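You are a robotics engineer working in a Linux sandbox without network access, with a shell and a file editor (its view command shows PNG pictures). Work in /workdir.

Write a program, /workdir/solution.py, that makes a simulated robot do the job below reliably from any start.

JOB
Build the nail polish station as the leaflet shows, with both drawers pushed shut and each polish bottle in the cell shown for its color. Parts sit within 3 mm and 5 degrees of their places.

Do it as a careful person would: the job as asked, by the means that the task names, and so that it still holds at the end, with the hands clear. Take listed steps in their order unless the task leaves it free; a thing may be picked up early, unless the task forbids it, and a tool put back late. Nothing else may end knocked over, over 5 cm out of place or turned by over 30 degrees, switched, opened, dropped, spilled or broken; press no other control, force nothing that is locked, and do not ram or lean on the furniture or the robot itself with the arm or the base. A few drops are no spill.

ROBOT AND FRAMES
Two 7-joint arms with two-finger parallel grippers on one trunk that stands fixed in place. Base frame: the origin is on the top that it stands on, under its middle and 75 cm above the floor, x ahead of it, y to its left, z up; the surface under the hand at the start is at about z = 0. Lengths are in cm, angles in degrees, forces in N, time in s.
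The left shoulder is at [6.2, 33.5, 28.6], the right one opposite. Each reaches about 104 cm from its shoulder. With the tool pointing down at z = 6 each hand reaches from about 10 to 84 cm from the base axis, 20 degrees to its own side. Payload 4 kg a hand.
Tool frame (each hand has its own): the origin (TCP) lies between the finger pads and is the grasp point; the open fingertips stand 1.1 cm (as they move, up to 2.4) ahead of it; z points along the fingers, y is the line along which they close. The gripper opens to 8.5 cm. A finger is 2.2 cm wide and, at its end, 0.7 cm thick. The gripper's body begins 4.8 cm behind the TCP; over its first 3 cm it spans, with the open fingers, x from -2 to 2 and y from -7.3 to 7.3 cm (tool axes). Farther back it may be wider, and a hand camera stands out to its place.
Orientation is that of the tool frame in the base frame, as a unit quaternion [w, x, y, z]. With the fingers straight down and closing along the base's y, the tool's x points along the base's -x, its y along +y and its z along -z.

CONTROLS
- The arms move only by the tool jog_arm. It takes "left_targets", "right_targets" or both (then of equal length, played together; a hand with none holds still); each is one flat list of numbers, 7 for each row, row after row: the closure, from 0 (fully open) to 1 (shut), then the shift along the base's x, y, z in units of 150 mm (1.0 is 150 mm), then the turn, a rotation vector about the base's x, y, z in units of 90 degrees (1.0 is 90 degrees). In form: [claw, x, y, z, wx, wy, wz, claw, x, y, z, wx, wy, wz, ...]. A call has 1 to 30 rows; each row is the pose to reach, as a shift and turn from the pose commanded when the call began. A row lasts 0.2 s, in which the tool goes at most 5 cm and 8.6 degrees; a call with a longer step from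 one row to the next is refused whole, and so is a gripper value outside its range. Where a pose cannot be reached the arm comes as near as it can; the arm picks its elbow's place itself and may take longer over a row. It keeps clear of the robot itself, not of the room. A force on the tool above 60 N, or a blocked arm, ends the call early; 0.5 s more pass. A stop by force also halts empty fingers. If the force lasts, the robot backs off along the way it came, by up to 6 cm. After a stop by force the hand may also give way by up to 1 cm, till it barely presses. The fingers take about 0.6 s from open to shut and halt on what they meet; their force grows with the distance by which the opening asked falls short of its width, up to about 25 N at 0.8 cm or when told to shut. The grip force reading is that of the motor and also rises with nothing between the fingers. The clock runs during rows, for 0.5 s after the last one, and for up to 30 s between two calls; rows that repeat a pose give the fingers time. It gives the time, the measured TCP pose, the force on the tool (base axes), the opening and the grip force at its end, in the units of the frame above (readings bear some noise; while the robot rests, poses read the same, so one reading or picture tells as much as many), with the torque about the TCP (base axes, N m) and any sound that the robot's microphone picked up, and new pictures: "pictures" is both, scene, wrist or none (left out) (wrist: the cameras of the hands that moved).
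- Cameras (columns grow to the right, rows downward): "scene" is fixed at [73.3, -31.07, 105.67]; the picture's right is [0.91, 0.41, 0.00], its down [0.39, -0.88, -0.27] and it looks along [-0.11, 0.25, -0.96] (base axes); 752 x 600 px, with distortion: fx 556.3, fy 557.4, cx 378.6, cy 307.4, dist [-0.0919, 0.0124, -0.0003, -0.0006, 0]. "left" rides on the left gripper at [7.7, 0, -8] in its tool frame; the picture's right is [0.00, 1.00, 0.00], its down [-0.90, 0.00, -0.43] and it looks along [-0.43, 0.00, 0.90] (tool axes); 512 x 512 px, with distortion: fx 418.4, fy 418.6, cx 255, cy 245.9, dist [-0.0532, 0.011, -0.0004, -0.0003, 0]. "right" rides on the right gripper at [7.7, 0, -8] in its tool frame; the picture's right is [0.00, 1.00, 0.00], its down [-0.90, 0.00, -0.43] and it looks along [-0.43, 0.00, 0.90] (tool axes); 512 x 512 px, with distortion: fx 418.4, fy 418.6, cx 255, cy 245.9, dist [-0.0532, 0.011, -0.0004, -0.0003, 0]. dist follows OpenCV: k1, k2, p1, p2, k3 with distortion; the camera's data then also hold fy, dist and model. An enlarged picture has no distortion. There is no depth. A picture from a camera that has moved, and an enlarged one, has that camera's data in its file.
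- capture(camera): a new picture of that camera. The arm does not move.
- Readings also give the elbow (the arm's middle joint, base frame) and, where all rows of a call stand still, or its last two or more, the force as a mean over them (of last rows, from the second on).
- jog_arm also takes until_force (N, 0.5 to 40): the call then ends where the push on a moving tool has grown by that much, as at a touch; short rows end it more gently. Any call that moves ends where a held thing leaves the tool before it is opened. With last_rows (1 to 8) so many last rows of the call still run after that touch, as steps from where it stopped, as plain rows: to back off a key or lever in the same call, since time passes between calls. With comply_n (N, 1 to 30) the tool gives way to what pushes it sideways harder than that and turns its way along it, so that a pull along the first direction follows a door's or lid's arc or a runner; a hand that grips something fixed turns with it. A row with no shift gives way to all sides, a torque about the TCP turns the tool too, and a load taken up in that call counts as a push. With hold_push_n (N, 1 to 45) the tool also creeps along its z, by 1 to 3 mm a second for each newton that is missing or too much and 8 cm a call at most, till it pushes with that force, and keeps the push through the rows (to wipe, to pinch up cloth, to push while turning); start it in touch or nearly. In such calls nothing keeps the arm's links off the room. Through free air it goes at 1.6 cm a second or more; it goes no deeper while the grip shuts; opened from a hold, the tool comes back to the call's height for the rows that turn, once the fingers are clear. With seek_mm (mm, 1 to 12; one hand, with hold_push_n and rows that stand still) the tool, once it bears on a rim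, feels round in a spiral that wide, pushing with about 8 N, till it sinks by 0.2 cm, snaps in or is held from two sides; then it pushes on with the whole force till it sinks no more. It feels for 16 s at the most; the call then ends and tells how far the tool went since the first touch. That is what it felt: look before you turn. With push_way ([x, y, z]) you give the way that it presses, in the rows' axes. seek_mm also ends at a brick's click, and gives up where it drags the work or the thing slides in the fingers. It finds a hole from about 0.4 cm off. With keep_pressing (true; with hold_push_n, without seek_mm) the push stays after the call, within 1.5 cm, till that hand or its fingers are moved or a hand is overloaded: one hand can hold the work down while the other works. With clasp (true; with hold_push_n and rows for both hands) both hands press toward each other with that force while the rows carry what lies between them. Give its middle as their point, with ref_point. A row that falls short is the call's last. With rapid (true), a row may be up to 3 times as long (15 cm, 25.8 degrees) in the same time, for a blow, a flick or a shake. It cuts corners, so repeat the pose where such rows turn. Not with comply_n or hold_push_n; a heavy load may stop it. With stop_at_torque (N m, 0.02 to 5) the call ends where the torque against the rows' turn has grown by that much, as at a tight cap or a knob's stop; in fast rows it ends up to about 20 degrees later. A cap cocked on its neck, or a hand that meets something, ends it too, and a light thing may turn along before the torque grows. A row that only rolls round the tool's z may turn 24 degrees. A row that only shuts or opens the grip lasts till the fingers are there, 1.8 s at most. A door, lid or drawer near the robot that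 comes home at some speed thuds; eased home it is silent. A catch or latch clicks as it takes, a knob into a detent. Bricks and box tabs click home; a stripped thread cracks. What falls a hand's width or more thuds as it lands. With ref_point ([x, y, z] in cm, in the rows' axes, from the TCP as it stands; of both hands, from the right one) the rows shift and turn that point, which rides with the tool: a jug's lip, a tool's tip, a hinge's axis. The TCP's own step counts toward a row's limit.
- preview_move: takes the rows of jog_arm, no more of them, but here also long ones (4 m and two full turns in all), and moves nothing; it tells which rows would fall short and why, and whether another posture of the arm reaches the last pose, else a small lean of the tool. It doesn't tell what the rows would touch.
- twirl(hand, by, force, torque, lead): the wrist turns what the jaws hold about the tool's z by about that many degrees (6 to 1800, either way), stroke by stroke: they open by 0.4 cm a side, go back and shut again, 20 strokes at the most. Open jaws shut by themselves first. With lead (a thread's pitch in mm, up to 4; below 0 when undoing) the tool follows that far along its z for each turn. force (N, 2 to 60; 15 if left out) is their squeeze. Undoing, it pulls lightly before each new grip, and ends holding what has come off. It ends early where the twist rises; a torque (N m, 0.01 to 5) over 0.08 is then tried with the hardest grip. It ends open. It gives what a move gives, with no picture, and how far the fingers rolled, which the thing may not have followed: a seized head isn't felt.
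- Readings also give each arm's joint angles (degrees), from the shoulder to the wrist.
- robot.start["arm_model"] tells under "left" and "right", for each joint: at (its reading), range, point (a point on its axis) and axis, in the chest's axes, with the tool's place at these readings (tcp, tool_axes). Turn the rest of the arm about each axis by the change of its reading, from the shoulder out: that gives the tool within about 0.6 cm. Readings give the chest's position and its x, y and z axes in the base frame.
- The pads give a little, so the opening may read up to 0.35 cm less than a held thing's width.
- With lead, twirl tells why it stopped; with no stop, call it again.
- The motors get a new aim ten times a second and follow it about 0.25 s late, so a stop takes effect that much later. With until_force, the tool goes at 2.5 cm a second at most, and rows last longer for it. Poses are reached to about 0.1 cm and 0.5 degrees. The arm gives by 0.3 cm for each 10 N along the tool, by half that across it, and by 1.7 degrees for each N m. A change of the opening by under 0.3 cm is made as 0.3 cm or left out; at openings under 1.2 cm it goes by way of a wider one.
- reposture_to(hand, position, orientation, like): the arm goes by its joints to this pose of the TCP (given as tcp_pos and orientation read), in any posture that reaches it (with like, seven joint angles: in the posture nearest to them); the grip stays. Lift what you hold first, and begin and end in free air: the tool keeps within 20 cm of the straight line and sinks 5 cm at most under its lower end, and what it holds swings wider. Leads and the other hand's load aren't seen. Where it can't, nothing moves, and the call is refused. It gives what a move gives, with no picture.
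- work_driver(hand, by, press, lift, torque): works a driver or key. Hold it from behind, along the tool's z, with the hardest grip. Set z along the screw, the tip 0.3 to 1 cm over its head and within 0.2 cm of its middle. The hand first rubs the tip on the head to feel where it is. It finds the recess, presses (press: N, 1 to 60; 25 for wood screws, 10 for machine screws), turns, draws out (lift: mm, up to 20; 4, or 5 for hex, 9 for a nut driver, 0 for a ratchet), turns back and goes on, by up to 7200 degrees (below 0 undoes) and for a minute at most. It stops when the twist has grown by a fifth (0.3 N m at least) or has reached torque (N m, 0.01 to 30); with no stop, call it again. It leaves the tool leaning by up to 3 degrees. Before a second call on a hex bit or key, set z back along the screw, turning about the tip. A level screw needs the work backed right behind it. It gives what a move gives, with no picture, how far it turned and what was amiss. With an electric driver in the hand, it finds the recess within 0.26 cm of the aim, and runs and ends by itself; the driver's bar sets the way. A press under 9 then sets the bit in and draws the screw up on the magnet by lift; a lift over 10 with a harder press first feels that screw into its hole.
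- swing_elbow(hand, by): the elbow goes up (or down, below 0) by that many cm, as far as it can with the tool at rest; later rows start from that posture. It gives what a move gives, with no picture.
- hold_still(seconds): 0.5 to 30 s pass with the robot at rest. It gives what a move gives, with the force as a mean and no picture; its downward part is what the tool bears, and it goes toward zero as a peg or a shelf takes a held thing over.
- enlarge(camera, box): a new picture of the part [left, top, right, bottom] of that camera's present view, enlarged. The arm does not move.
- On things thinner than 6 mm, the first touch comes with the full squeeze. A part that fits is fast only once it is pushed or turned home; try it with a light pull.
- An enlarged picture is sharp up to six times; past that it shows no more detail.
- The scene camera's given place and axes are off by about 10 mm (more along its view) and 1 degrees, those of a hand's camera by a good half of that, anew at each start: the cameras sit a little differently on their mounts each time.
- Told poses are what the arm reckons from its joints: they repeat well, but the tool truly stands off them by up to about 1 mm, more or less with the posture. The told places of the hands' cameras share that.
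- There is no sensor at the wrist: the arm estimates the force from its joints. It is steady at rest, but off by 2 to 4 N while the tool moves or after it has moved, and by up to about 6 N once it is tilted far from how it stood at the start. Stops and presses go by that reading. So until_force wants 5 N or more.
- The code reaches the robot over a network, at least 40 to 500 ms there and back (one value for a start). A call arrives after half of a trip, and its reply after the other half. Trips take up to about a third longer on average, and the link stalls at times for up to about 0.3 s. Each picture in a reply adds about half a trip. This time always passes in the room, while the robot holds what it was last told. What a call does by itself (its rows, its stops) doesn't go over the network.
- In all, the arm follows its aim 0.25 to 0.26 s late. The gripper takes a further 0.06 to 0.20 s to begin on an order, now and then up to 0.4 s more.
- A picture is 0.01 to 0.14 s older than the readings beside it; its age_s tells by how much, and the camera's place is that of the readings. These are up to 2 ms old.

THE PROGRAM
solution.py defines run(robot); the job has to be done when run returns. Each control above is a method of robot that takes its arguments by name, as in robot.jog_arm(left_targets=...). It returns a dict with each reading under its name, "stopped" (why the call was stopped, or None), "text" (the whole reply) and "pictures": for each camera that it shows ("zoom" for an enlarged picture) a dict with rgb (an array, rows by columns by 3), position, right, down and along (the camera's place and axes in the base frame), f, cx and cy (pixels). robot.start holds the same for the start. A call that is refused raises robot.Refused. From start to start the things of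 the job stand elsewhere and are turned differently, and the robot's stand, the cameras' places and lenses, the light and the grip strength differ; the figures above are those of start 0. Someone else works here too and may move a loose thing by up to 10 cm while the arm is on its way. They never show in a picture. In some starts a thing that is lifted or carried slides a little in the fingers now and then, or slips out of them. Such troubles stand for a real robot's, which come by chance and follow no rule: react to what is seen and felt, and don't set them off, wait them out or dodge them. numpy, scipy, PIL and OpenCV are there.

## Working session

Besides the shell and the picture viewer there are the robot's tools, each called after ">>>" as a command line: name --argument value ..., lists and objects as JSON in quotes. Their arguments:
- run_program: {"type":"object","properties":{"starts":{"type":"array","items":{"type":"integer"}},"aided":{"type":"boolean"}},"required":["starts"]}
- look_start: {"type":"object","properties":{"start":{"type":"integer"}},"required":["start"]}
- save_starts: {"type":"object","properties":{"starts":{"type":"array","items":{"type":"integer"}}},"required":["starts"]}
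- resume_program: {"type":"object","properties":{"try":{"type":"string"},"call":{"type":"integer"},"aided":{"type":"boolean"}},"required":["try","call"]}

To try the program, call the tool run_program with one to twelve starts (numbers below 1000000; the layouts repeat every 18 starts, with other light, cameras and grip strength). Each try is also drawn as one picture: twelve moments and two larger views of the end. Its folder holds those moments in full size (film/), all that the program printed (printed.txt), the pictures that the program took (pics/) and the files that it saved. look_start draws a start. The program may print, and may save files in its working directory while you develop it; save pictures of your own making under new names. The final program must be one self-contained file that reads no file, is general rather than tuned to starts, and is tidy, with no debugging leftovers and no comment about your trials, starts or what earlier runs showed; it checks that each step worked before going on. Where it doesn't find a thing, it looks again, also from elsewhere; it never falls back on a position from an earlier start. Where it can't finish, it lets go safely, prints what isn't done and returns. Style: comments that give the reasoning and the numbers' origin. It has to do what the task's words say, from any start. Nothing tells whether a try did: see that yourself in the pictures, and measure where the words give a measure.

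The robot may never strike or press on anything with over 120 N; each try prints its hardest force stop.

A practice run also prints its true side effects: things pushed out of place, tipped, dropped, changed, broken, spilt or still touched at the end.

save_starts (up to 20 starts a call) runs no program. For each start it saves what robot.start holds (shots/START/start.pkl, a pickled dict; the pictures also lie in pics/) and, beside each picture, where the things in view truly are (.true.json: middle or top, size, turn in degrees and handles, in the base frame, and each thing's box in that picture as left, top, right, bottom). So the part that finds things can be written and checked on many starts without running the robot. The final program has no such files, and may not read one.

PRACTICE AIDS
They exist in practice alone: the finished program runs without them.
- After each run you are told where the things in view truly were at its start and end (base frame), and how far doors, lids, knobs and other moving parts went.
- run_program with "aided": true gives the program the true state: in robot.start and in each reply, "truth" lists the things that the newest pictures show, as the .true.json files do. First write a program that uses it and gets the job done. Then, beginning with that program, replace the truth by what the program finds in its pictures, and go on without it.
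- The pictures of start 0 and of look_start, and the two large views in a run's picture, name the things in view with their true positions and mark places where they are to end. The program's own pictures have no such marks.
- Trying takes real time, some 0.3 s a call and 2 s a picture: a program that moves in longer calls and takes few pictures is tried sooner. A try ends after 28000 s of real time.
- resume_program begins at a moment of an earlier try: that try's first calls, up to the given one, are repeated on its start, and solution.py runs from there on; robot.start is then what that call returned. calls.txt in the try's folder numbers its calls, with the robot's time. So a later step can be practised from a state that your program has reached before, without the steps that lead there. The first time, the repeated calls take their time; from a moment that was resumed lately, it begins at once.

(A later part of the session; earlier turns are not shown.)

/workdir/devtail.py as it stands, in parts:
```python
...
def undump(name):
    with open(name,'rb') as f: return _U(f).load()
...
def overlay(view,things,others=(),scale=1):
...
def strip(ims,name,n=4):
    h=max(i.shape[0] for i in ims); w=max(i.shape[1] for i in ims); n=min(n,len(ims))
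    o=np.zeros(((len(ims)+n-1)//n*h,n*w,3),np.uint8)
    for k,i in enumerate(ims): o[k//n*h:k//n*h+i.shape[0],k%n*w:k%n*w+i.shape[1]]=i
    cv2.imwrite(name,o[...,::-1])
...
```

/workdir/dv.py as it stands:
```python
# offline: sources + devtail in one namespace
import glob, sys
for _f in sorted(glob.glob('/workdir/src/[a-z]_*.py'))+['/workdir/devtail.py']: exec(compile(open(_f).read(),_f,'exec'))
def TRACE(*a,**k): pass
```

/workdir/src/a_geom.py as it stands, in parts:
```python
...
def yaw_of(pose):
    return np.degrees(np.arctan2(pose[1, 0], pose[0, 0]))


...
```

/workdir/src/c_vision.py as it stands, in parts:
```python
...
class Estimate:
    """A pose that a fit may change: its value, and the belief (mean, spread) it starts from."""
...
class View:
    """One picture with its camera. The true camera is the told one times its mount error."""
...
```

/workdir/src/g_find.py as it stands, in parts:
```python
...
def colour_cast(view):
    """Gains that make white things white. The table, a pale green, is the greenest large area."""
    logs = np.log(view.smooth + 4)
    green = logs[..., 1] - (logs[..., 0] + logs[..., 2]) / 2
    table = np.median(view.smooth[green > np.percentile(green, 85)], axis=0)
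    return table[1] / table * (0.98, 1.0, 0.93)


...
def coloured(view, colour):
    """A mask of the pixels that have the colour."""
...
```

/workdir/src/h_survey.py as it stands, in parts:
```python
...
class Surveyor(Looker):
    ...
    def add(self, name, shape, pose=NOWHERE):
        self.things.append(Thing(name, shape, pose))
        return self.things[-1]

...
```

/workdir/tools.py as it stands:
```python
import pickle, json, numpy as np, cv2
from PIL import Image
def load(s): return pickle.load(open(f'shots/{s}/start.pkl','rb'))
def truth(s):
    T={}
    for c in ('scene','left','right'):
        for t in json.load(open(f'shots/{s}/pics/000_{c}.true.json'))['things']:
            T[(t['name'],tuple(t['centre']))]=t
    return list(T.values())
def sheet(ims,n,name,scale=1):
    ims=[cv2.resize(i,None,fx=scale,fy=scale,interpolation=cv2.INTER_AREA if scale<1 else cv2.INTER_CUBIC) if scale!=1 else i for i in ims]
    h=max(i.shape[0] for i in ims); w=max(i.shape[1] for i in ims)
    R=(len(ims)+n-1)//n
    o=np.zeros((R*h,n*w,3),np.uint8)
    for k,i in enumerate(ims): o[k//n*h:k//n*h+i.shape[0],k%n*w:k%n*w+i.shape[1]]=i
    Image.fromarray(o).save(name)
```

>>> run_program --starts '[3,7,9,10,11,12,14,15,16,17]' --aided true

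```text
start 3: the program ran to its end; ended at 109 s after 54 calls; force stops 0; side effects: none; picture: runs/013_start3/film.png
truly, at the start (base frame, cm): station base middle [56.3, 2.7, 0.9], turned -71.0 degrees; short panel middle [81.2, -29.1, 3.1], turned 135.0 degrees; short panel middle [75.5, -23.5, 3.1], turned 135.0 degrees; short panel middle [69.9, -17.8, 3.1], turned 135.0 degrees; long panel middle [68.2, -27.9, 3.1], turned 135.0 degrees; bamboo tray middle [19.0, 6.2, 2.8], turned -138.0 degrees; small drawer middle [38.7, 13.2, 2.7], turned 135.0 degrees; small drawer middle [30.2, 21.7, 2.7], turned 135.0 degrees; long divider middle [65.4, -30.8, 1.9], turned 135.0 degrees; short divider middle [78.3, -26.3, 1.9], turned 135.0 degrees; short divider middle [72.7, -20.6, 1.9], turned 135.0 degrees; short divider middle [67.0, -15.0, 1.9], turned 135.0 degrees; polish bottle middle [79.8, -12.7, 4.8], turned -165.0 degrees; polish bottle middle [22.7, 33.2, 1.7], turned -143.0 degrees; polish bottle middle [43.5, 22.3, 4.4], turned 135.0 degrees; polish bottle middle [91.5, -25.2, 3.6], turned -129.0 degrees
truly, at the end (base frame, cm): station base middle [56.3, 2.7, 0.9], turned -71.0 degrees; short panel middle [81.2, -29.1, 3.1], turned 135.0 degrees; short panel middle [75.5, -23.5, 3.1], turned 135.0 degrees; short panel middle [69.9, -17.8, 3.1], turned 135.0 degrees; long panel middle [68.2, -27.9, 3.1], turned 135.0 degrees; bamboo tray middle [19.0, 6.2, 2.8], turned -138.0 degrees; small drawer middle [38.7, 13.2, 2.7], turned 135.0 degrees; small drawer middle [30.2, 21.7, 2.7], turned 135.0 degrees; long divider middle [65.4, -30.8, 1.9], turned 135.0 degrees; short divider middle [78.3, -26.3, 1.9], turned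 135.0 degrees; short divider middle [72.7, -20.6, 1.9], turned 135.0 degrees; short divider middle [67.0, -15.0, 1.9], turned 135.0 degrees; polish bottle middle [79.8, -12.7, 4.8], turned -165.0 degrees; polish bottle middle [22.7, 33.2, 1.7], turned -143.0 degrees; polish bottle middle [43.5, 22.3, 4.4], turned 135.0 degrees; polish bottle middle [91.5, -25.2, 3.6], turned -129.0 degrees
bas 0.1/-0, lon 0.5/-1, tra 0.4/-0, dra 0.2/-1, dra 0.3/-1, red 0.3, ora 0.4, yel 0.1, gre 0.5 182 27
ck 53 surveyed t=84

start 7: the program ran to its end; ended at 105 s after 54 calls; force stops 0; side effects: none; picture: runs/013_start7/film.png
truly, at the start (base frame, cm): station base middle [57.8, -0.5, 0.9], turned -152.0 degrees; short panel middle [81.2, -29.1, 3.1], turned 135.0 degrees; short panel middle [75.5, -23.5, 3.1], turned 135.0 degrees; short panel middle [69.9, -17.8, 3.1], turned 135.0 degrees; long panel middle [68.2, -27.9, 3.1], turned 135.0 degrees; bamboo tray middle [24.9, 7.9, 2.8], turned 135.0 degrees; small drawer middle [38.7, 13.2, 2.7], turned 135.0 degrees; small drawer middle [26.5, 25.6, 2.7], turned 132.0 degrees; long divider middle [65.4, -30.8, 1.9], turned 135.0 degrees; short divider middle [78.3, -26.3, 1.9], turned 135.0 degrees; short divider middle [72.7, -20.6, 1.9], turned 135.0 degrees; short divider middle [67.0, -15.0, 1.9], turned 135.0 degrees; polish bottle middle [78.6, -13.3, 4.8], turned 135.0 degrees; polish bottle middle [27.8, 37.8, 1.7], turned 51.0 degrees; polish bottle middle [43.5, 22.3, 4.4], turned 135.0 degrees; polish bottle middle [88.8, -28.6, 3.6], turned -168.0 degrees
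truly, at the end (base frame, cm): station base middle [57.8, -0.5, 0.9], turned -152.0 degrees; short panel middle [81.2, -29.1, 3.1], turned 135.0 degrees; short panel middle [75.5, -23.5, 3.1], turned 135.0 degrees; short panel middle [69.9, -17.8, 3.1], turned 135.0 degrees; long panel middle [68.2, -27.9, 3.1], turned 135.0 degrees; bamboo tray middle [24.9, 7.9, 2.8], turned 135.0 degrees; small drawer middle [38.7, 13.2, 2.7], turned 135.0 degrees; small drawer middle [26.5, 25.6, 2.7], turned 132.0 degrees; long divider middle [65.4, -30.8, 1.9], turned 135.0 degrees; short divider middle [78.3, -26.3, 1.9], turned 135.0 degrees; short divider middle [72.7, -20.6, 1.9], turned 135.0 degrees; short divider middle [67.0, -15.0, 1.9], turned 135.0 degrees; polish bottle middle [78.6, -13.3, 4.8], turned 135.0 degrees; polish bottle middle [27.8, 37.8, 1.7], turned 51.0 degrees; polish bottle middle [43.5, 22.3, 4.4], turned 135.0 degrees; polish bottle middle [88.8, -28.6, 3.6], turned -168.0 degrees
bas 0.1/-0, lon 0.1/-0, tra 0.3/-0, dra 0.2/-0, dra 0.2/0, red 0.0, ora 2.1 tilt 1/90, yel 0.1, gre 0.1 182 27
ck 53 surveyed t=83

start 9: the program ran to its end; ended at 104 s after 54 calls; force stops 0; side effects: none; picture: runs/013_start9/film.png
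truly, at the start (base frame, cm): station base middle [59.7, -4.0, 0.9], turned -145.0 degrees; short panel middle [81.2, -29.1, 3.1], turned 135.0 degrees; short panel middle [75.5, -23.5, 3.1], turned 135.0 degrees; short panel middle [69.9, -17.8, 3.1], turned 135.0 degrees; long panel middle [68.2, -27.9, 3.1], turned 135.0 degrees; bamboo tray middle [20.3, 10.8, 2.8], turned 137.0 degrees; small drawer middle [40.1, 12.3, 2.7], turned 56.0 degrees; small drawer middle [30.3, 22.0, 2.7], turned 134.0 degrees; long divider middle [65.4, -30.8, 1.9], turned 135.0 degrees; short divider middle [78.3, -26.3, 1.9], turned 135.0 degrees; short divider middle [72.7, -20.6, 1.9], turned 135.0 degrees; short divider middle [67.0, -15.0, 1.9], turned 135.0 degrees; polish bottle middle [80.7, -12.0, 4.8], turned 127.0 degrees; polish bottle middle [35.2, 31.0, 4.4], turned 134.0 degrees; polish bottle middle [43.9, 25.9, 4.4], turned -140.0 degrees; polish bottle middle [90.1, -22.6, 4.8], turned -168.0 degrees
truly, at the end (base frame, cm): station base middle [59.7, -4.0, 0.9], turned -145.0 degrees; short panel middle [81.2, -29.1, 3.1], turned 135.0 degrees; short panel middle [75.5, -23.5, 3.1], turned 135.0 degrees; short panel middle [69.9, -17.8, 3.1], turned 135.0 degrees; long panel middle [68.2, -27.9, 3.1], turned 135.0 degrees; bamboo tray middle [20.3, 10.8, 2.8], turned 137.0 degrees; small drawer middle [40.1, 12.3, 2.7], turned 56.0 degrees; small drawer middle [30.3, 22.0, 2.7], turned 134.0 degrees; long divider middle [65.4, -30.8, 1.9], turned 135.0 degrees; short divider middle [78.3, -26.3, 1.9], turned 135.0 degrees; short divider middle [72.7, -20.6, 1.9], turned 135.0 degrees; short divider middle [67.0, -15.0, 1.9], turned 135.0 degrees; polish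 bottle middle [80.7, -12.0, 4.8], turned 127.0 degrees; polish bottle middle [35.2, 31.0, 4.4], turned 134.0 degrees; polish bottle middle [43.9, 25.9, 4.4], turned -140.0 degrees; polish bottle middle [90.1, -22.6, 4.8], turned -168.0 degrees
bas 0.2/-1, lon 0.5/-1, tra 0.5/-1, dra 0.5/-0, dra 0.8/-0, red 0.4, ora 0.3, yel 0.3, gre 0.5 182 28
ck 53 surveyed t=82

start 10: the program ran to its end; ended at 161 s after 106 calls; force stops 0; side effects: none; picture: runs/013_start10/film.png
truly, at the start (base frame, cm): station base middle [53.8, -3.7, 0.9], turned 150.0 degrees; short panel middle [81.2, -29.1, 3.1], turned 135.0 degrees; short panel middle [75.5, -23.5, 3.1], turned 135.0 degrees; short panel middle [69.9, -17.8, 3.1], turned 135.0 degrees; long panel middle [68.2, -27.9, 3.1], turned 135.0 degrees; bamboo tray middle [19.4, 5.6, 2.8], turned -131.0 degrees; small drawer middle [44.9, 21.5, 2.7], turned 143.0 degrees; small drawer middle [30.3, 21.8, 2.7], turned 135.0 degrees; long divider middle [65.4, -30.8, 1.9], turned 135.0 degrees; short divider middle [78.3, -26.3, 1.9], turned 135.0 degrees; short divider middle [72.7, -20.6, 1.9], turned 135.0 degrees; short divider middle [67.0, -15.0, 1.9], turned 135.0 degrees; polish bottle middle [78.6, -13.3, 4.8], turned 135.0 degrees; polish bottle middle [16.4, 27.1, 1.7], turned -135.0 degrees; polish bottle middle [28.7, 33.8, 3.6], turned 99.0 degrees; polish bottle middle [87.1, -21.8, 4.8], turned 135.0 degrees
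truly, at the end (base frame, cm): station base middle [53.8, -3.7, 0.9], turned 150.0 degrees; short panel middle [81.2, -29.1, 3.1], turned 135.0 degrees; short panel middle [75.5, -23.5, 3.1], turned 135.0 degrees; short panel middle [69.9, -17.8, 3.1], turned 135.0 degrees; long panel middle [68.2, -27.9, 3.1], turned 135.0 degrees; bamboo tray middle [19.4, 5.6, 2.8], turned -131.0 degrees; small drawer middle [44.9, 21.5, 2.7], turned 143.0 degrees; small drawer middle [30.3, 21.8, 2.7], turned 135.0 degrees; long divider middle [65.4, -30.8, 1.9], turned 135.0 degrees; short divider middle [78.3, -26.3, 1.9], turned 135.0 degrees; short divider middle [72.7, -20.6, 1.9], turned 135.0 degrees; short divider middle [67.0, -15.0, 1.9], turned 135.0 degrees; polish bottle middle [78.6, -13.3, 4.8], turned 135.0 degrees; polish bottle middle [16.4, 27.1, 1.7], turned -135.0 degrees; polish bottle middle [28.7, 33.8, 3.6], turned 99.0 degrees; polish bottle middle [87.1, -21.8, 4.8], turned 135.0 degrees
bas 0.1/0, lon 0.3/-0, tra 0.2/-0, dra 0.1/-1, dra 0.2/0, red 0.2, ora 0.3, yel 0.4, gre 0.3 255 50
ck 105 surveyed t=139

start 11: the program ran to its end; ended at 123 s after 54 calls; force stops 0; side effects: none; picture: runs/013_start11/film.png
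truly, at the start (base frame, cm): station base middle [44.7, 3.3, 0.9], turned -13.0 degrees; short panel middle [74.1, -22.1, 3.1], turned 135.0 degrees; short panel middle [68.4, -16.4, 3.1], turned 135.0 degrees; short panel middle [62.8, -10.7, 3.1], turned 135.0 degrees; long panel middle [61.2, -20.9, 3.1], turned 135.0 degrees; bamboo tray middle [17.8, 15.0, 2.8], turned 135.0 degrees; small drawer middle [31.6, 20.3, 2.7], turned 135.0 degrees; small drawer middle [23.1, 28.8, 2.7], turned 135.0 degrees; long divider middle [58.3, -23.7, 1.9], turned 135.0 degrees; short divider middle [71.3, -19.2, 1.9], turned 135.0 degrees; short divider middle [65.6, -13.6, 1.9], turned 135.0 degrees; short divider middle [60.0, -7.9, 1.9], turned 135.0 degrees; polish bottle middle [71.6, -6.2, 4.8], turned 135.0 degrees; polish bottle middle [27.9, 37.8, 4.4], turned 135.0 degrees; polish bottle middle [22.6, 42.7, 3.6], turned -109.0 degrees; polish bottle middle [82.5, -20.3, 3.6], turned -79.0 degrees
truly, at the end (base frame, cm): station base middle [44.7, 3.3, 0.9], turned -13.0 degrees; short panel middle [74.1, -22.1, 3.1], turned 135.0 degrees; short panel middle [68.4, -16.4, 3.1], turned 135.0 degrees; short panel middle [62.8, -10.7, 3.1], turned 135.0 degrees; long panel middle [61.2, -20.9, 3.1], turned 135.0 degrees; bamboo tray middle [17.8, 15.0, 2.8], turned 135.0 degrees; small drawer middle [31.6, 20.3, 2.7], turned 135.0 degrees; small drawer middle [23.1, 28.8, 2.7], turned 135.0 degrees; long divider middle [58.3, -23.7, 1.9], turned 135.0 degrees; short divider middle [71.3, -19.2, 1.9], turned 135.0 degrees; short divider middle [65.6, -13.6, 1.9], turned 135.0 degrees; short divider middle [60.0, -7.9, 1.9], turned 135.0 degrees; polish bottle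 middle [71.6, -6.2, 4.8], turned 135.0 degrees; polish bottle middle [27.9, 37.8, 4.4], turned 135.0 degrees; polish bottle middle [22.6, 42.7, 3.6], turned -109.0 degrees; polish bottle middle [82.5, -20.3, 3.6], turned -79.0 degrees
bas 0.1/-1, lon 0.4/-1, tra 0.5/-1, dra 0.4/-1, dra 0.6/-1, red 0.4, ora 0.6, yel 0.6, gre 0.5 192 28
ck 53 surveyed t=91

start 12: the program ran to its end; ended at 108 s after 54 calls; force stops 0; side effects: none; picture: runs/013_start12/film.png
truly, at the start (base frame, cm): station base middle [52.5, -6.0, 0.9], turned -117.0 degrees; short panel middle [81.2, -29.1, 3.1], turned 135.0 degrees; short panel middle [75.5, -23.5, 3.1], turned 135.0 degrees; short panel middle [69.9, -17.8, 3.1], turned 135.0 degrees; long panel middle [68.2, -27.9, 3.1], turned 135.0 degrees; bamboo tray middle [24.2, 7.9, 2.8], turned 136.0 degrees; small drawer middle [37.9, 13.5, 2.7], turned 136.0 degrees; small drawer middle [29.2, 21.8, 2.7], turned 136.0 degrees; long divider middle [65.4, -30.8, 1.9], turned 135.0 degrees; short divider middle [78.3, -26.3, 1.9], turned 135.0 degrees; short divider middle [72.7, -20.6, 1.9], turned 135.0 degrees; short divider middle [67.0, -15.0, 1.9], turned 135.0 degrees; polish bottle middle [78.6, -13.3, 4.8], turned 135.0 degrees; polish bottle middle [35.1, 31.1, 4.4], turned 100.0 degrees; polish bottle middle [42.5, 24.2, 4.4], turned 14.0 degrees; polish bottle middle [92.6, -27.0, 3.6], turned 171.0 degrees
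truly, at the end (base frame, cm): station base middle [52.5, -6.0, 0.9], turned -117.0 degrees; short panel middle [81.2, -29.1, 3.1], turned 135.0 degrees; short panel middle [75.5, -23.5, 3.1], turned 135.0 degrees; short panel middle [69.9, -17.8, 3.1], turned 135.0 degrees; long panel middle [68.2, -27.9, 3.1], turned 135.0 degrees; bamboo tray middle [24.2, 7.9, 2.8], turned 136.0 degrees; small drawer middle [37.9, 13.5, 2.7], turned 136.0 degrees; small drawer middle [29.2, 21.8, 2.7], turned 136.0 degrees; long divider middle [65.4, -30.8, 1.9], turned 135.0 degrees; short divider middle [78.3, -26.3, 1.9], turned 135.0 degrees; short divider middle [72.7, -20.6, 1.9], turned 135.0 degrees; short divider middle [67.0, -15.0, 1.9], turned 135.0 degrees; polish bottle middle [78.6, -13.3, 4.8], turned 135.0 degrees; polish bottle middle [35.1, 31.1, 4.4], turned 100.0 degrees; polish bottle middle [42.5, 24.2, 4.4], turned 14.0 degrees; polish bottle middle [92.6, -27.0, 3.6], turned 171.0 degrees
bas 0.1/1, lon 0.2/0, tra 0.1/0, dra 0.1/0, dra 0.1/0, red 0.1, ora 0.1, yel 0.1, gre 0.1 199 28
ck 53 surveyed t=84

start 14: the program ran to its end; ended at 115 s after 54 calls; force stops 0; side effects: none; picture: runs/013_start14/film.png
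truly, at the start (base frame, cm): station base middle [54.8, -6.7, 0.9], turned 23.0 degrees; short panel middle [51.8, -43.0, 3.1], turned 90.0 degrees; short panel middle [51.8, -35.0, 3.1], turned 90.0 degrees; short panel middle [51.8, -27.0, 3.1], turned 90.0 degrees; long panel middle [43.5, -33.0, 3.1], turned 90.0 degrees; bamboo tray middle [31.1, 30.6, 2.8], turned -18.0 degrees; small drawer middle [50.2, 18.2, 2.7], turned 93.0 degrees; small drawer middle [49.5, 30.2, 2.7], turned 93.0 degrees; long divider middle [39.5, -33.0, 1.9], turned 90.0 degrees; short divider middle [51.8, -39.0, 1.9], turned 90.0 degrees; short divider middle [51.8, -31.0, 1.9], turned 90.0 degrees; short divider middle [51.8, -23.0, 1.9], turned 90.0 degrees; polish bottle middle [61.2, -30.0, 4.8], turned 90.0 degrees; polish bottle middle [59.1, 33.7, 4.4], turned 93.0 degrees; polish bottle middle [62.3, 21.2, 4.4], turned 127.0 degrees; polish bottle middle [61.2, -42.0, 4.8], turned 90.0 degrees
truly, at the end (base frame, cm): station base middle [54.8, -6.7, 0.9], turned 23.0 degrees; short panel middle [51.8, -43.0, 3.1], turned 90.0 degrees; short panel middle [51.8, -35.0, 3.1], turned 90.0 degrees; short panel middle [51.8, -27.0, 3.1], turned 90.0 degrees; long panel middle [43.5, -33.0, 3.1], turned 90.0 degrees; bamboo tray middle [31.1, 30.6, 2.8], turned -18.0 degrees; small drawer middle [50.2, 18.2, 2.7], turned 93.0 degrees; small drawer middle [49.5, 30.2, 2.7], turned 93.0 degrees; long divider middle [39.5, -33.0, 1.9], turned 90.0 degrees; short divider middle [51.8, -39.0, 1.9], turned 90.0 degrees; short divider middle [51.8, -31.0, 1.9], turned 90.0 degrees; short divider middle [51.8, -23.0, 1.9], turned 90.0 degrees; polish bottle middle [61.2, -30.0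, 4.8], turned 90.0 degrees; polish bottle middle [59.1, 33.7, 4.4], turned 93.0 degrees; polish bottle middle [62.3, 21.2, 4.4], turned 127.0 degrees; polish bottle middle [61.2, -42.0, 4.8], turned 90.0 degrees
bas 0.2/0, lon 0.2/-0, tra 0.3/-0, dra 0.2/0, dra 0.2/0, red 0.2, ora 0.3, yel 0.2, gre 0.2 189 27
ck 53 surveyed t=89

start 15: the program ran to its end; ended at 106 s after 54 calls; force stops 0; side effects: none; picture: runs/013_start15/film.png
truly, at the start (base frame, cm): station base middle [57.8, 0.8, 0.9], turned 70.0 degrees; short panel middle [81.2, -29.1, 3.1], turned 135.0 degrees; short panel middle [75.5, -23.5, 3.1], turned 135.0 degrees; short panel middle [69.9, -17.8, 3.1], turned 135.0 degrees; long panel middle [68.2, -27.9, 3.1], turned 135.0 degrees; bamboo tray middle [18.5, 9.8, 2.8], turned 145.0 degrees; small drawer middle [37.9, 16.4, 2.7], turned -39.0 degrees; small drawer middle [30.3, 22.2, 2.7], turned 140.0 degrees; long divider middle [65.4, -30.8, 1.9], turned 135.0 degrees; short divider middle [78.3, -26.3, 1.9], turned 135.0 degrees; short divider middle [72.7, -20.6, 1.9], turned 135.0 degrees; short divider middle [67.0, -15.0, 1.9], turned 135.0 degrees; polish bottle middle [85.4, -16.0, 4.8], turned 58.0 degrees; polish bottle middle [24.7, 35.4, 1.7], turned -126.0 degrees; polish bottle middle [43.5, 24.0, 4.4], turned 140.0 degrees; polish bottle middle [87.1, -21.8, 4.8], turned 135.0 degrees
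truly, at the end (base frame, cm): station base middle [57.8, 0.8, 0.9], turned 70.0 degrees; short panel middle [81.2, -29.1, 3.1], turned 135.0 degrees; short panel middle [75.5, -23.5, 3.1], turned 135.0 degrees; short panel middle [69.9, -17.8, 3.1], turned 135.0 degrees; long panel middle [68.2, -27.9, 3.1], turned 135.0 degrees; bamboo tray middle [18.5, 9.8, 2.8], turned 145.0 degrees; small drawer middle [37.9, 16.4, 2.7], turned -39.0 degrees; small drawer middle [30.3, 22.2, 2.7], turned 140.0 degrees; long divider middle [65.4, -30.8, 1.9], turned 135.0 degrees; short divider middle [78.3, -26.3, 1.9], turned 135.0 degrees; short divider middle [72.7, -20.6, 1.9], turned 135.0 degrees; short divider middle [67.0, -15.0, 1.9], turned 135.0 degrees; polish bottle middle [85.4, -16.0, 4.8], turned 58.0 degrees; polish bottle middle [24.7, 35.4, 1.7], turned -126.0 degrees; polish bottle middle [43.5, 24.0, 4.4], turned 140.0 degrees; polish bottle middle [87.1, -21.8, 4.8], turned 135.0 degrees
bas 0.1/-0, lon 0.2/-0, tra 0.4/-1, dra 0.4/-0, dra 0.5/-0, red 0.1, ora 0.6, yel 0.3, gre 0.1 166 26
ck 53 surveyed t=86

start 16: the program ran to its end; ended at 112 s after 54 calls; force stops 0; side effects: none; picture: runs/013_start16/film.png
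truly, at the start (base frame, cm): station base middle [54.7, -2.4, 0.9], turned -18.0 degrees; short panel middle [81.2, -29.1, 3.1], turned 135.0 degrees; short panel middle [75.5, -23.5, 3.1], turned 135.0 degrees; short panel middle [69.9, -17.8, 3.1], turned 135.0 degrees; long panel middle [68.2, -27.9, 3.1], turned 135.0 degrees; bamboo tray middle [18.4, 6.8, 2.8], turned 44.0 degrees; small drawer middle [38.7, 13.2, 2.7], turned 135.0 degrees; small drawer middle [30.2, 21.7, 2.7], turned 135.0 degrees; long divider middle [65.4, -30.8, 1.9], turned 135.0 degrees; short divider middle [78.3, -26.3, 1.9], turned 135.0 degrees; short divider middle [72.7, -20.6, 1.9], turned 135.0 degrees; short divider middle [67.0, -15.0, 1.9], turned 135.0 degrees; polish bottle middle [78.6, -13.3, 4.8], turned 135.0 degrees; polish bottle middle [29.6, 39.5, 1.7], turned -130.0 degrees; polish bottle middle [43.5, 22.3, 4.4], turned 135.0 degrees; polish bottle middle [88.0, -35.2, 1.7], turned -137.0 degrees
truly, at the end (base frame, cm): station base middle [54.7, -2.4, 0.9], turned -18.0 degrees; short panel middle [81.2, -29.1, 3.1], turned 135.0 degrees; short panel middle [75.5, -23.5, 3.1], turned 135.0 degrees; short panel middle [69.9, -17.8, 3.1], turned 135.0 degrees; long panel middle [68.2, -27.9, 3.1], turned 135.0 degrees; bamboo tray middle [18.4, 6.8, 2.8], turned 44.0 degrees; small drawer middle [38.7, 13.2, 2.7], turned 135.0 degrees; small drawer middle [30.2, 21.7, 2.7], turned 135.0 degrees; long divider middle [65.4, -30.8, 1.9], turned 135.0 degrees; short divider middle [78.3, -26.3, 1.9], turned 135.0 degrees; short divider middle [72.7, -20.6, 1.9], turned 135.0 degrees; short divider middle [67.0, -15.0, 1.9], turned 135.0 degrees; polish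 bottle middle [78.6, -13.3, 4.8], turned 135.0 degrees; polish bottle middle [29.6, 39.5, 1.7], turned -130.0 degrees; polish bottle middle [43.5, 22.3, 4.4], turned 135.0 degrees; polish bottle middle [88.0, -35.2, 1.7], turned -137.0 degrees
bas 0.2/0, lon 0.5/1, tra 0.4/1, dra 0.3/1, dra 0.4/1, red 0.6, ora 1.0, yel 0.4, gre 0.7 190 28
ck 53 surveyed t=87

start 17: the program ran to its end; ended at 213 s after 133 calls; force stops 0; side effects: none; picture: runs/013_start17/film.png
truly, at the start (base frame, cm): station base middle [49.5, -2.6, 0.9], turned 20.0 degrees; short panel middle [51.8, -43.0, 3.1], turned 90.0 degrees; short panel middle [51.8, -35.0, 3.1], turned 90.0 degrees; short panel middle [51.8, -27.0, 3.1], turned 90.0 degrees; long panel middle [43.5, -33.0, 3.1], turned 90.0 degrees; bamboo tray middle [38.2, 23.0, 2.8], turned 90.0 degrees; small drawer middle [51.7, 17.0, 2.7], turned 90.0 degrees; small drawer middle [52.3, 36.7, 2.6], turned 22.0 degrees; long divider middle [39.5, -33.0, 1.9], turned 90.0 degrees; short divider middle [51.8, -39.0, 1.9], turned 90.0 degrees; short divider middle [51.8, -31.0, 1.9], turned 90.0 degrees; short divider middle [51.8, -23.0, 1.9], turned 90.0 degrees; polish bottle middle [61.2, -30.0, 4.8], turned 90.0 degrees; polish bottle middle [61.5, 32.0, 4.4], turned 90.0 degrees; polish bottle middle [61.5, 20.0, 4.4], turned 90.0 degrees; polish bottle middle [43.2, -45.1, 4.8], turned 36.0 degrees
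truly, at the end (base frame, cm): station base middle [49.5, -2.6, 0.9], turned 20.0 degrees; short panel middle [51.8, -43.0, 3.1], turned 90.0 degrees; short panel middle [51.8, -35.0, 3.1], turned 90.0 degrees; short panel middle [51.8, -27.0, 3.1], turned 90.0 degrees; long panel middle [43.5, -33.0, 3.1], turned 90.0 degrees; bamboo tray middle [38.2, 23.0, 2.8], turned 90.0 degrees; small drawer middle [51.7, 17.0, 2.7], turned 90.0 degrees; small drawer middle [52.3, 36.7, 2.6], turned 22.0 degrees; long divider middle [39.5, -33.0, 1.9], turned 90.0 degrees; short divider middle [51.8, -39.0, 1.9], turned 90.0 degrees; short divider middle [51.8, -31.0, 1.9], turned 90.0 degrees; short divider middle [51.8, -23.0, 1.9], turned 90.0 degrees; polish bottle middle [61.2, -30.0, 4.8], turned 90.0 degrees; polish bottle middle [61.5, 32.0, 4.4], turned 90.0 degrees; polish bottle middle [61.5, 20.0, 4.4], turned 90.0 degrees; polish bottle middle [43.2, -45.1, 4.8], turned 36.0 degrees
TROUBLE the yellow bottle is nowhere to be seen
ck 133 failed t=213
```

```bash
cd /workdir && cat > t2.py <<'EOF'
from tools import *
import glob
ims=[]
for r in ('013_start17','013_start7','013_start10','011_start1'):
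    f=sorted(glob.glob(f'runs/{r}/pics/*.png'))
    print(r,[x.split('/')[-1][:-4] for x in f][10:])
    f=[x for x in f if 'scene' in x]
    ims.append(np.array(Image.open(f[4]))[...,:3])
sheet(ims,2,'v/a.png')
EOF
python t2.py; cat runs/013_start10/trace.txt runs/011_start1/trace.txt
```

```text
013_start17 ['031_left', '038_right', '043_right', '048_right', '053_right', '057_scene', '058_scene', '059_zoom', '060_scene', '061_zoom', '062_scene', '063_zoom', '064_scene', '065_zoom', '066_scene', '067_zoom', '068_scene', '069_zoom', '070_scene', '071_zoom', '072_scene', '073_zoom', '074_scene', '075_zoom', '076_scene', '077_zoom', '078_scene', '079_scene', '080_zoom', '081_scene', '082_zoom', '083_scene', '084_zoom', '085_scene', '086_zoom', '088_right', '089_right', '090_zoom', '091_right', '092_zoom', '093_right', '094_zoom', '095_right', '096_zoom', '097_right', '099_zoom', '100_right', '101_zoom', '104_left', '105_left', '107_zoom', '108_left', '109_zoom', '110_left', '111_zoom', '112_scene', '113_zoom', '114_scene', '115_zoom', '117_scene', '119_right', '123_left', '125_right', '126_left', '128_right', '132_left', '135_right', '138_left', '142_right', '145_left', '149_right', '152_left']
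013_start7 ['022_left', '027_right', '030_right', '033_right', '036_right', '039_scene', '040_scene', '041_zoom', '042_scene', '043_zoom', '044_scene', '045_zoom', '046_scene', '047_zoom', '048_scene', '049_zoom', '050_scene', '051_zoom', '052_scene', '053_zoom', '054_scene', '055_zoom', '056_scene', '057_zoom', '058_scene', '059_zoom', '060_scene', '061_zoom', '062_scene', '063_zoom', '064_scene', '065_zoom', '066_scene']
013_start10 ['014_zoom', '015_scene', '016_zoom', '017_scene', '018_zoom', '019_scene', '020_zoom', '022_right', '023_right', '025_zoom', '026_right', '027_zoom', '028_right', '029_zoom', '030_right', '031_right', '032_zoom', '033_right', '034_zoom', '038_left', '039_left', '041_left', '042_left', '043_left', '044_left', '045_left', '049_right', '052_left', '053_left', '054_zoom', '055_left', '057_zoom', '058_left', '059_zoom', '060_left', '061_zoom', '062_left', '063_zoom', '064_left', '065_zoom', '068_right', '069_right', '072_left', '075_left', '078_left', '081_left', '086_right', '088_right', '091_right', '093_right', '096_scene', '097_scene', '098_zoom', '099_scene', '100_zoom', '101_scene', '102_zoom', '103_scene', '104_zoom', '105_scene', '106_zoom', '107_scene', '108_zoom', '109_scene', '110_zoom', '111_scene', '112_zoom', '113_scene', '114_zoom', '115_scene', '116_zoom', '117_scene', '118_zoom', '119_scene', '120_zoom', '121_scene', '122_zoom', '123_scene']
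011_start1 ['032_left', '037_scene', '038_scene', '039_zoom', '044_left', '050_left', '055_left', '061_left', '066_scene', '067_scene', '068_zoom', '073_left', '078_left', '083_left', '088_left', '094_right', '097_right', '099_right', '101_right', '104_scene', '105_scene', '106_zoom', '107_scene', '108_zoom', '109_scene', '110_zoom', '111_scene', '112_zoom', '113_scene', '114_zoom', '115_scene', '116_zoom', '117_scene', '118_zoom', '119_scene', '120_zoom', '121_scene', '122_zoom', '123_scene', '124_zoom', '125_scene', '126_zoom', '127_scene', '128_zoom', '129_scene', '130_zoom', '131_scene']
1 c8 settle base 0.48 644
2 c10 settle base 0.36 644
3 c12 settle base 0.34 644
4 c14 settle base 0.35 644
5 c16 settle base 0.29 644
6 c18 settle base 0.23 644
7 c22 settle base 0.33 441
8 c24 settle base 0.27 472
9 c26 settle base 0.37 587
10 c27 settle base 0.19 644
11 c29 settle base 0.32 413
12 c31 settle base 0.26 411
13 c35 settle base 0.35 629
14 c36 settle base 0.3 644
15 c37 settle base 0.18 644
16 c38 settle base 0.2 547
17 c39 settle base 0.24 607
18 c40 settle base 0.21 644
19 c47 settle base 0.15 602
20 c49 settle base 0.21 642
21 c51 settle base 0.19 642
22 c53 settle base 0.28 378
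23 c55 settle base 0.0 0
24 c57 settle base 0.0 0
25 c60 settle base 1.0 644
26 c85 settle tray 0.99 648
27 c87 settle drawer 1.0 272
28 c87 knob drawer 1.0 0.0
29 c89 settle drawer 1.0 272
30 c89 knob drawer 1.0 0.0
1 c8 settle base 1.0 644
2 c30 settle base 1.0 644
3 c52 settle base 1.0 644
4 c87 settle tray 0.98 616
5 c89 settle drawer 1.0 272
6 c89 knob drawer 0.99 0.0
7 c91 settle drawer 1.0 272
8 c91 knob drawer 1.0 0.0
```

View /workdir/v/a.png

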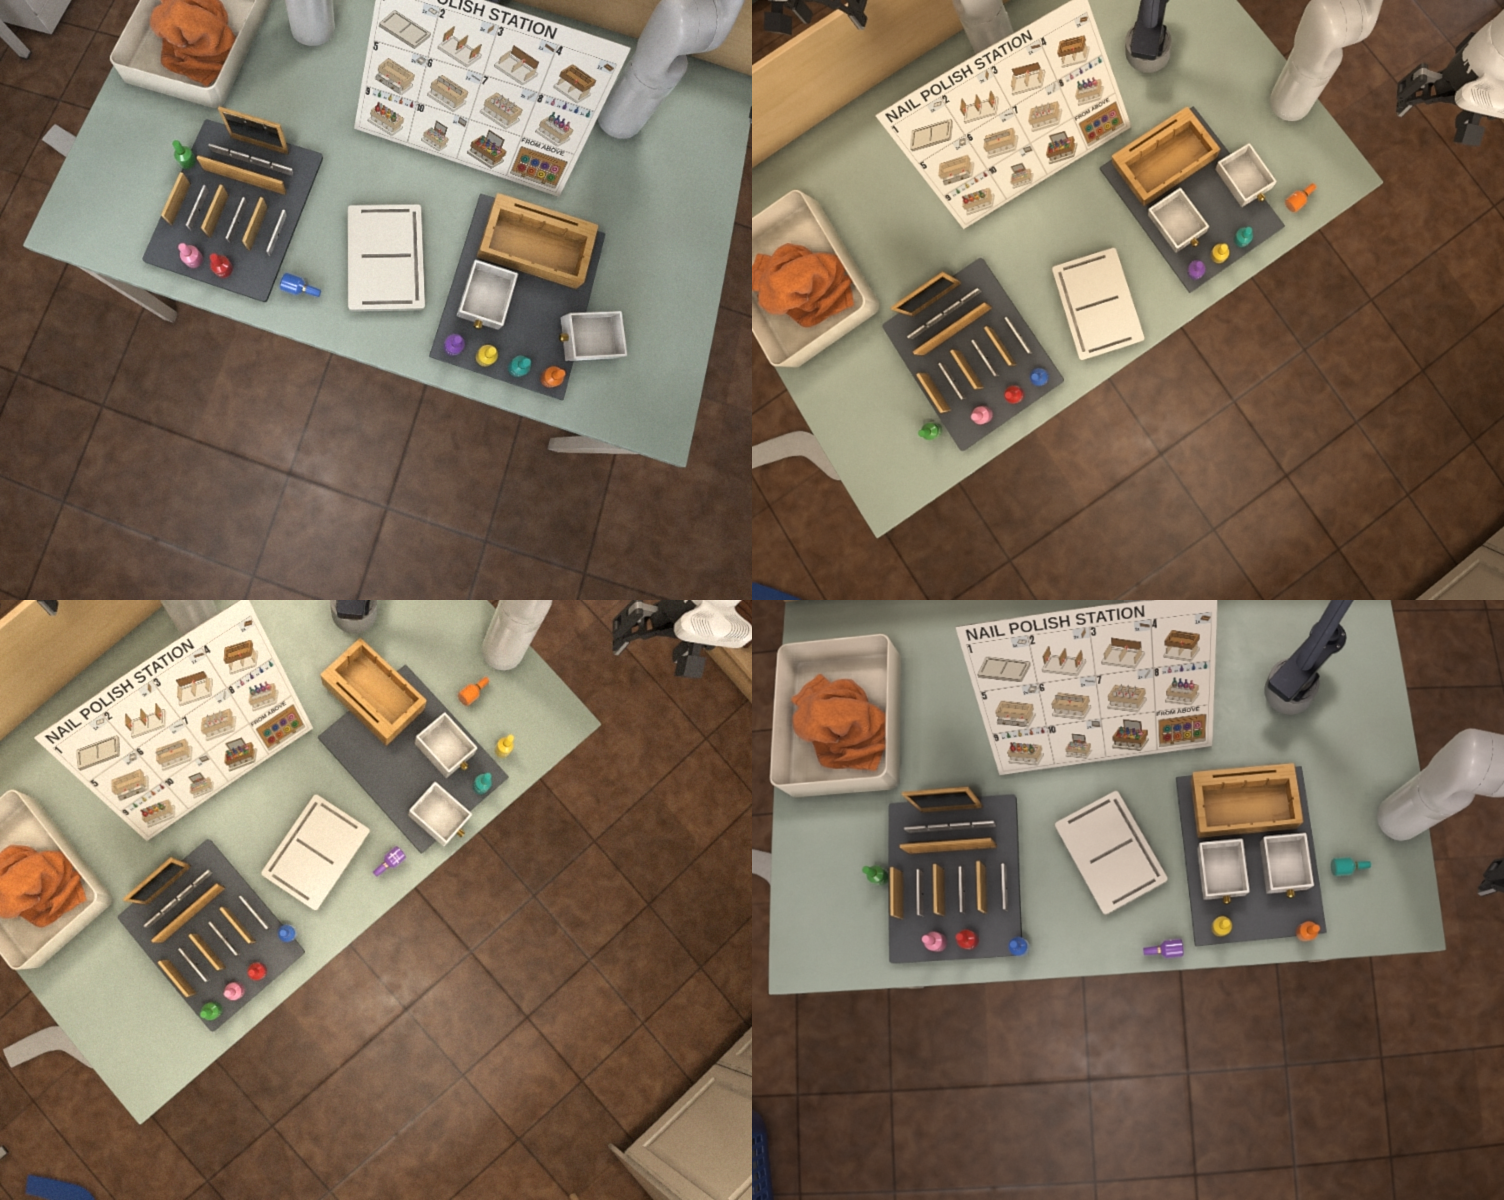

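```bash
cd /workdir && cat >> dv.py <<'EOF'
import json
from PIL import Image
def pic(run,name,mount=None,cast=1.0):
    d=json.load(open(f'runs/{run}/pics/{name}.json')); d['rgb']=np.array(Image.open(f'runs/{run}/pics/{name}.png'))[...,:3]
    return View(d,mount or Estimate(np.eye(4),(1,1,2,1,1,1)),cast)
EOF
cat > t1.py <<'EOF'
exec(open('dv.py').read())
job,_=undump('runs/013_start17/ck_133.pkl')
for t in job.things[3:]: print(t.name,t.middle,round(yaw_of(t.pose)),end='; ')
v=pic('013_start17','058_scene',job.scene_mount,job.scene_cast)
print(job.scene_cast)
ims=[overlay(v,job.things)]
job,_=undump('runs/013_start7/ck_53.pkl')
for t in job.things[3:]: print(t.name,t.middle,round(yaw_of(t.pose)),end='; ')
print(job.scene_cast)
for n in ('050_scene','051_zoom'):
    v=pic('013_start7',n,job.scene_mount,job.scene_cast)
    o=overlay(v,job.things); o[coloured(v,'orange')]=(0,0,255); ims.append(o)
ims.append(np.array(Image.open('runs/013_start10/tr/001_settle.jpg')))
strip(ims,'v/a.png',2)
EOF
python t1.py
```

```text
leaflet [60.58  4.75 12.6 ] 89; base [49.56 -2.58  0.93] 19; mat [48.41 23.04  0.42] 89; rack [ 48.68 -33.03   0.67] 89; short panel [ 51.56 -27.05   3.12] 179; short panel [ 51.47 -35.05   3.16] 179; short panel [ 51.38 -43.05   3.21] 179; long panel [ 43.2  -32.96   3.2 ] 89; long divider [ 39.19 -32.92   2.02] 89; short divider [ 51.6  -23.06   1.9 ] 179; short divider [ 51.51 -31.06   1.94] 179; short divider [ 51.42 -39.06   1.98] 179; mirror [ 35.21 -32.85   6.04] 89; basket [ 18.23 -53.     6.  ] 89; tray [38.56 23.17  2.85] 89; drawer [53.02 36.52  2.86] 20; drawer [47.95 17.04  2.55] -90; red bottle [ 60.96 -30.12   4.75] 0; orange bottle [61.95 31.93  4.35] 0; yellow bottle [   0.     0.  -996.4] 0; green bottle [   0.     0.  -996.4] 0; teal bottle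 [   0.     0.  -996.4] 0; blue bottle [   0.     0.  -996.4] 0; purple bottle [   0.     0.  -996.4] 0; pink bottle [   0.     0.  -996.4] 0; [1.01 1.   1.04]
leaflet [ 26.09 -21.8   12.41] 132; base [57.78 -0.43  0.88] -152; mat [31.96 14.88  0.33] 135; rack [ 72.04 -24.1    0.65] 135; short panel [ 69.8  -17.86   3.12] -135; short panel [ 75.43 -23.55   3.16] -135; short panel [ 81.06 -29.23   3.21] -135; long panel [ 68.12 -27.96   3.14] 135; long divider [ 65.29 -30.78   1.93] 135; short divider [ 66.99 -15.02   1.89] -135; short divider [ 72.62 -20.71   1.94] -135; short divider [ 78.25 -26.39   1.98] -135; mirror [ 62.42 -33.59   5.92] 135; basket [ 64.53 -60.59   6.  ] 135; tray [24.94  8.1   2.63] 135; drawer [38.78 13.35  2.67] 135; drawer [26.63 25.75  2.6 ] 132; red bottle [ 78.59 -13.33   4.76] 0; orange bottle [28.73 37.42  3.6 ] 0; yellow bottle [43.61 22.37  4.35] 0; green bottle [ 88.74 -28.72   3.55] 0; teal bottle [39.4  26.63  4.35] 0; blue bottle [74.36 -9.06  4.77] 0; purple bottle [47.86 18.11  4.35] 0; pink bottle [ 83.67 -18.9    4.76] 0; [0.92 1.   1.28]
```

View /workdir/v/a.png

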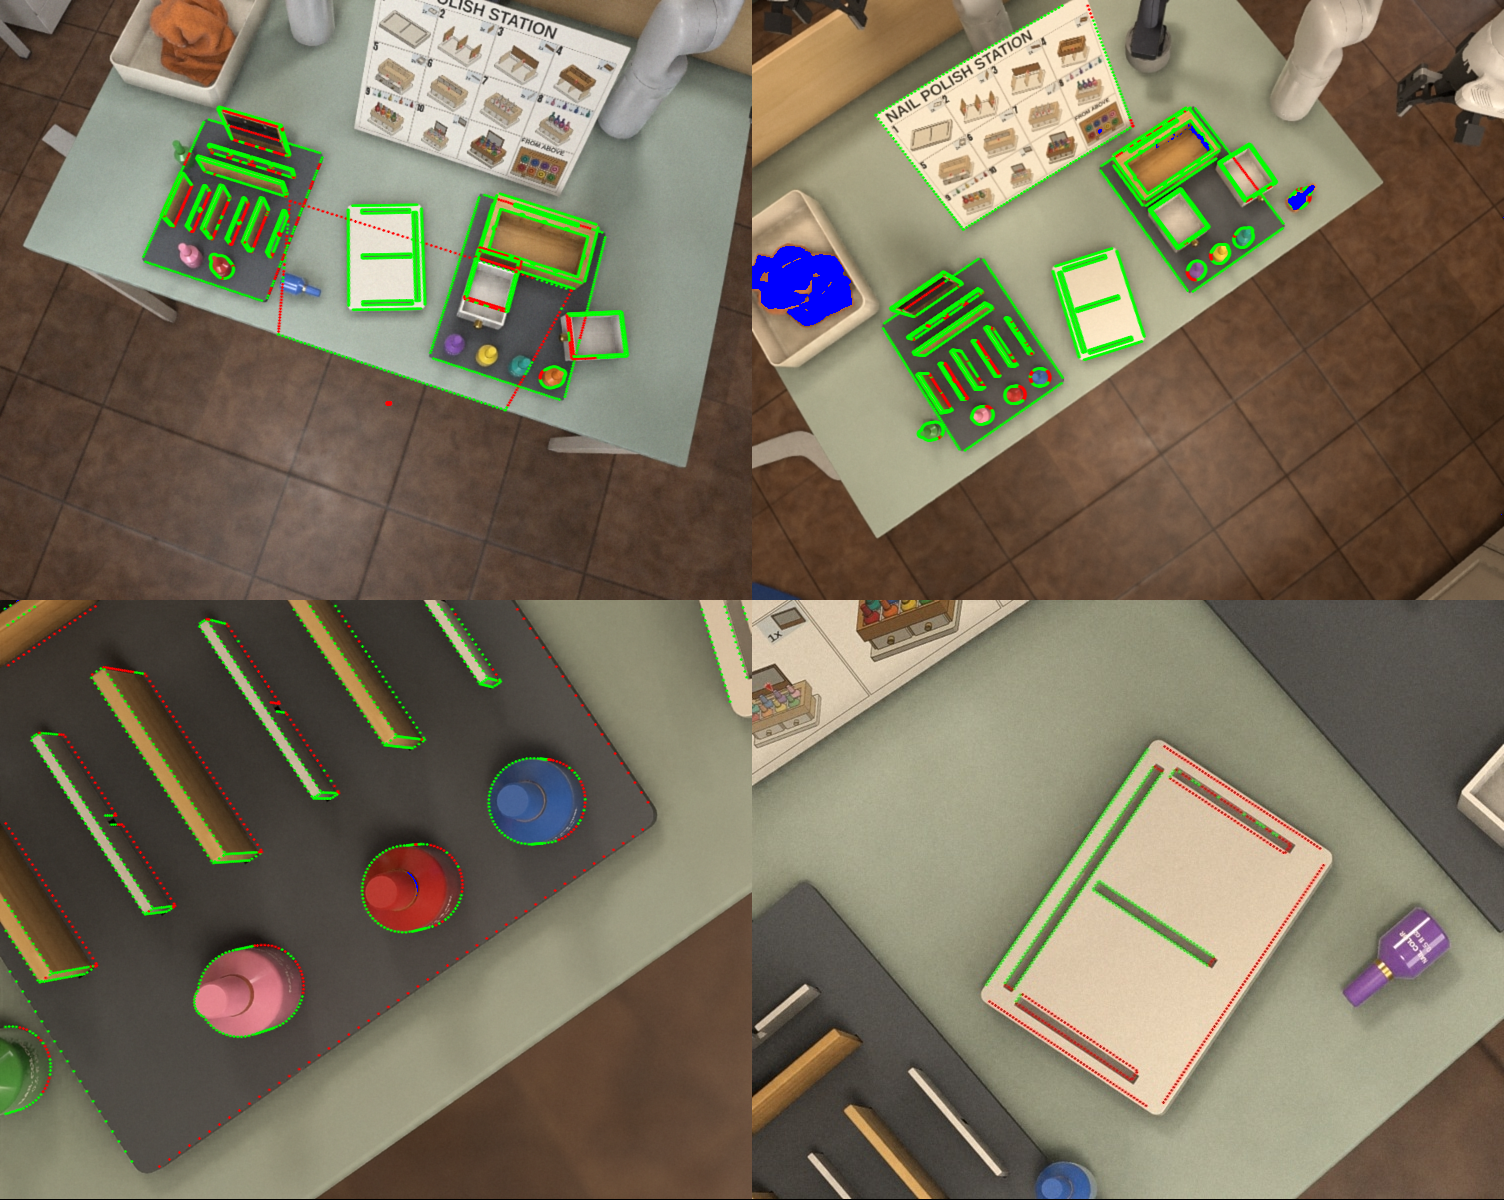

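```bash
cd /workdir && cat > t1.py <<'EOF'
exec(open('dv.py').read())
import time
def paper(view):
    bright=cv2.morphologyEx(view.smooth*np.float32(view.cast),cv2.MORPH_CLOSE,np.ones((7,7)))
    return bright
runs=sorted(glob.glob('runs/01[0-3]_start*'))
seen=set(); ims=[]
for r in runs[::-1]:
    s=r.split('start')[1]
    if s in seen: continue
    seen.add(s)
    f=sorted(glob.glob(r+'/pics/*scene.png'))[1].split('/')[-1][:-4]
    v=pic(r[5:],f); v.cast=colour_cast(v)
    grey=v.smooth.mean(axis=2)
    top=cv2.morphologyEx(grey,cv2.MORPH_CLOSE,np.ones((7,7)))
    ink=(top-grey)/np.maximum(top,1)
    table=np.median(grey[(lambda l:(lambda g:g>np.percentile(g,85))(l[...,1]-(l[...,0]+l[...,2])/2))(np.log(v.smooth+4))])
    m=cv2.blur(np.float32((ink>0.15)&(top>table)),(41,41))
    ims.append(cv2.resize(np.hstack([v.rgb,np.uint8(np.clip(m*900,0,255))[...,None].repeat(3,2)]),None,fx=.33,fy=.33,interpolation=cv2.INTER_AREA))
strip(ims,'v/a.png',3)
EOF
python t1.py
```

```text
(no output)
```

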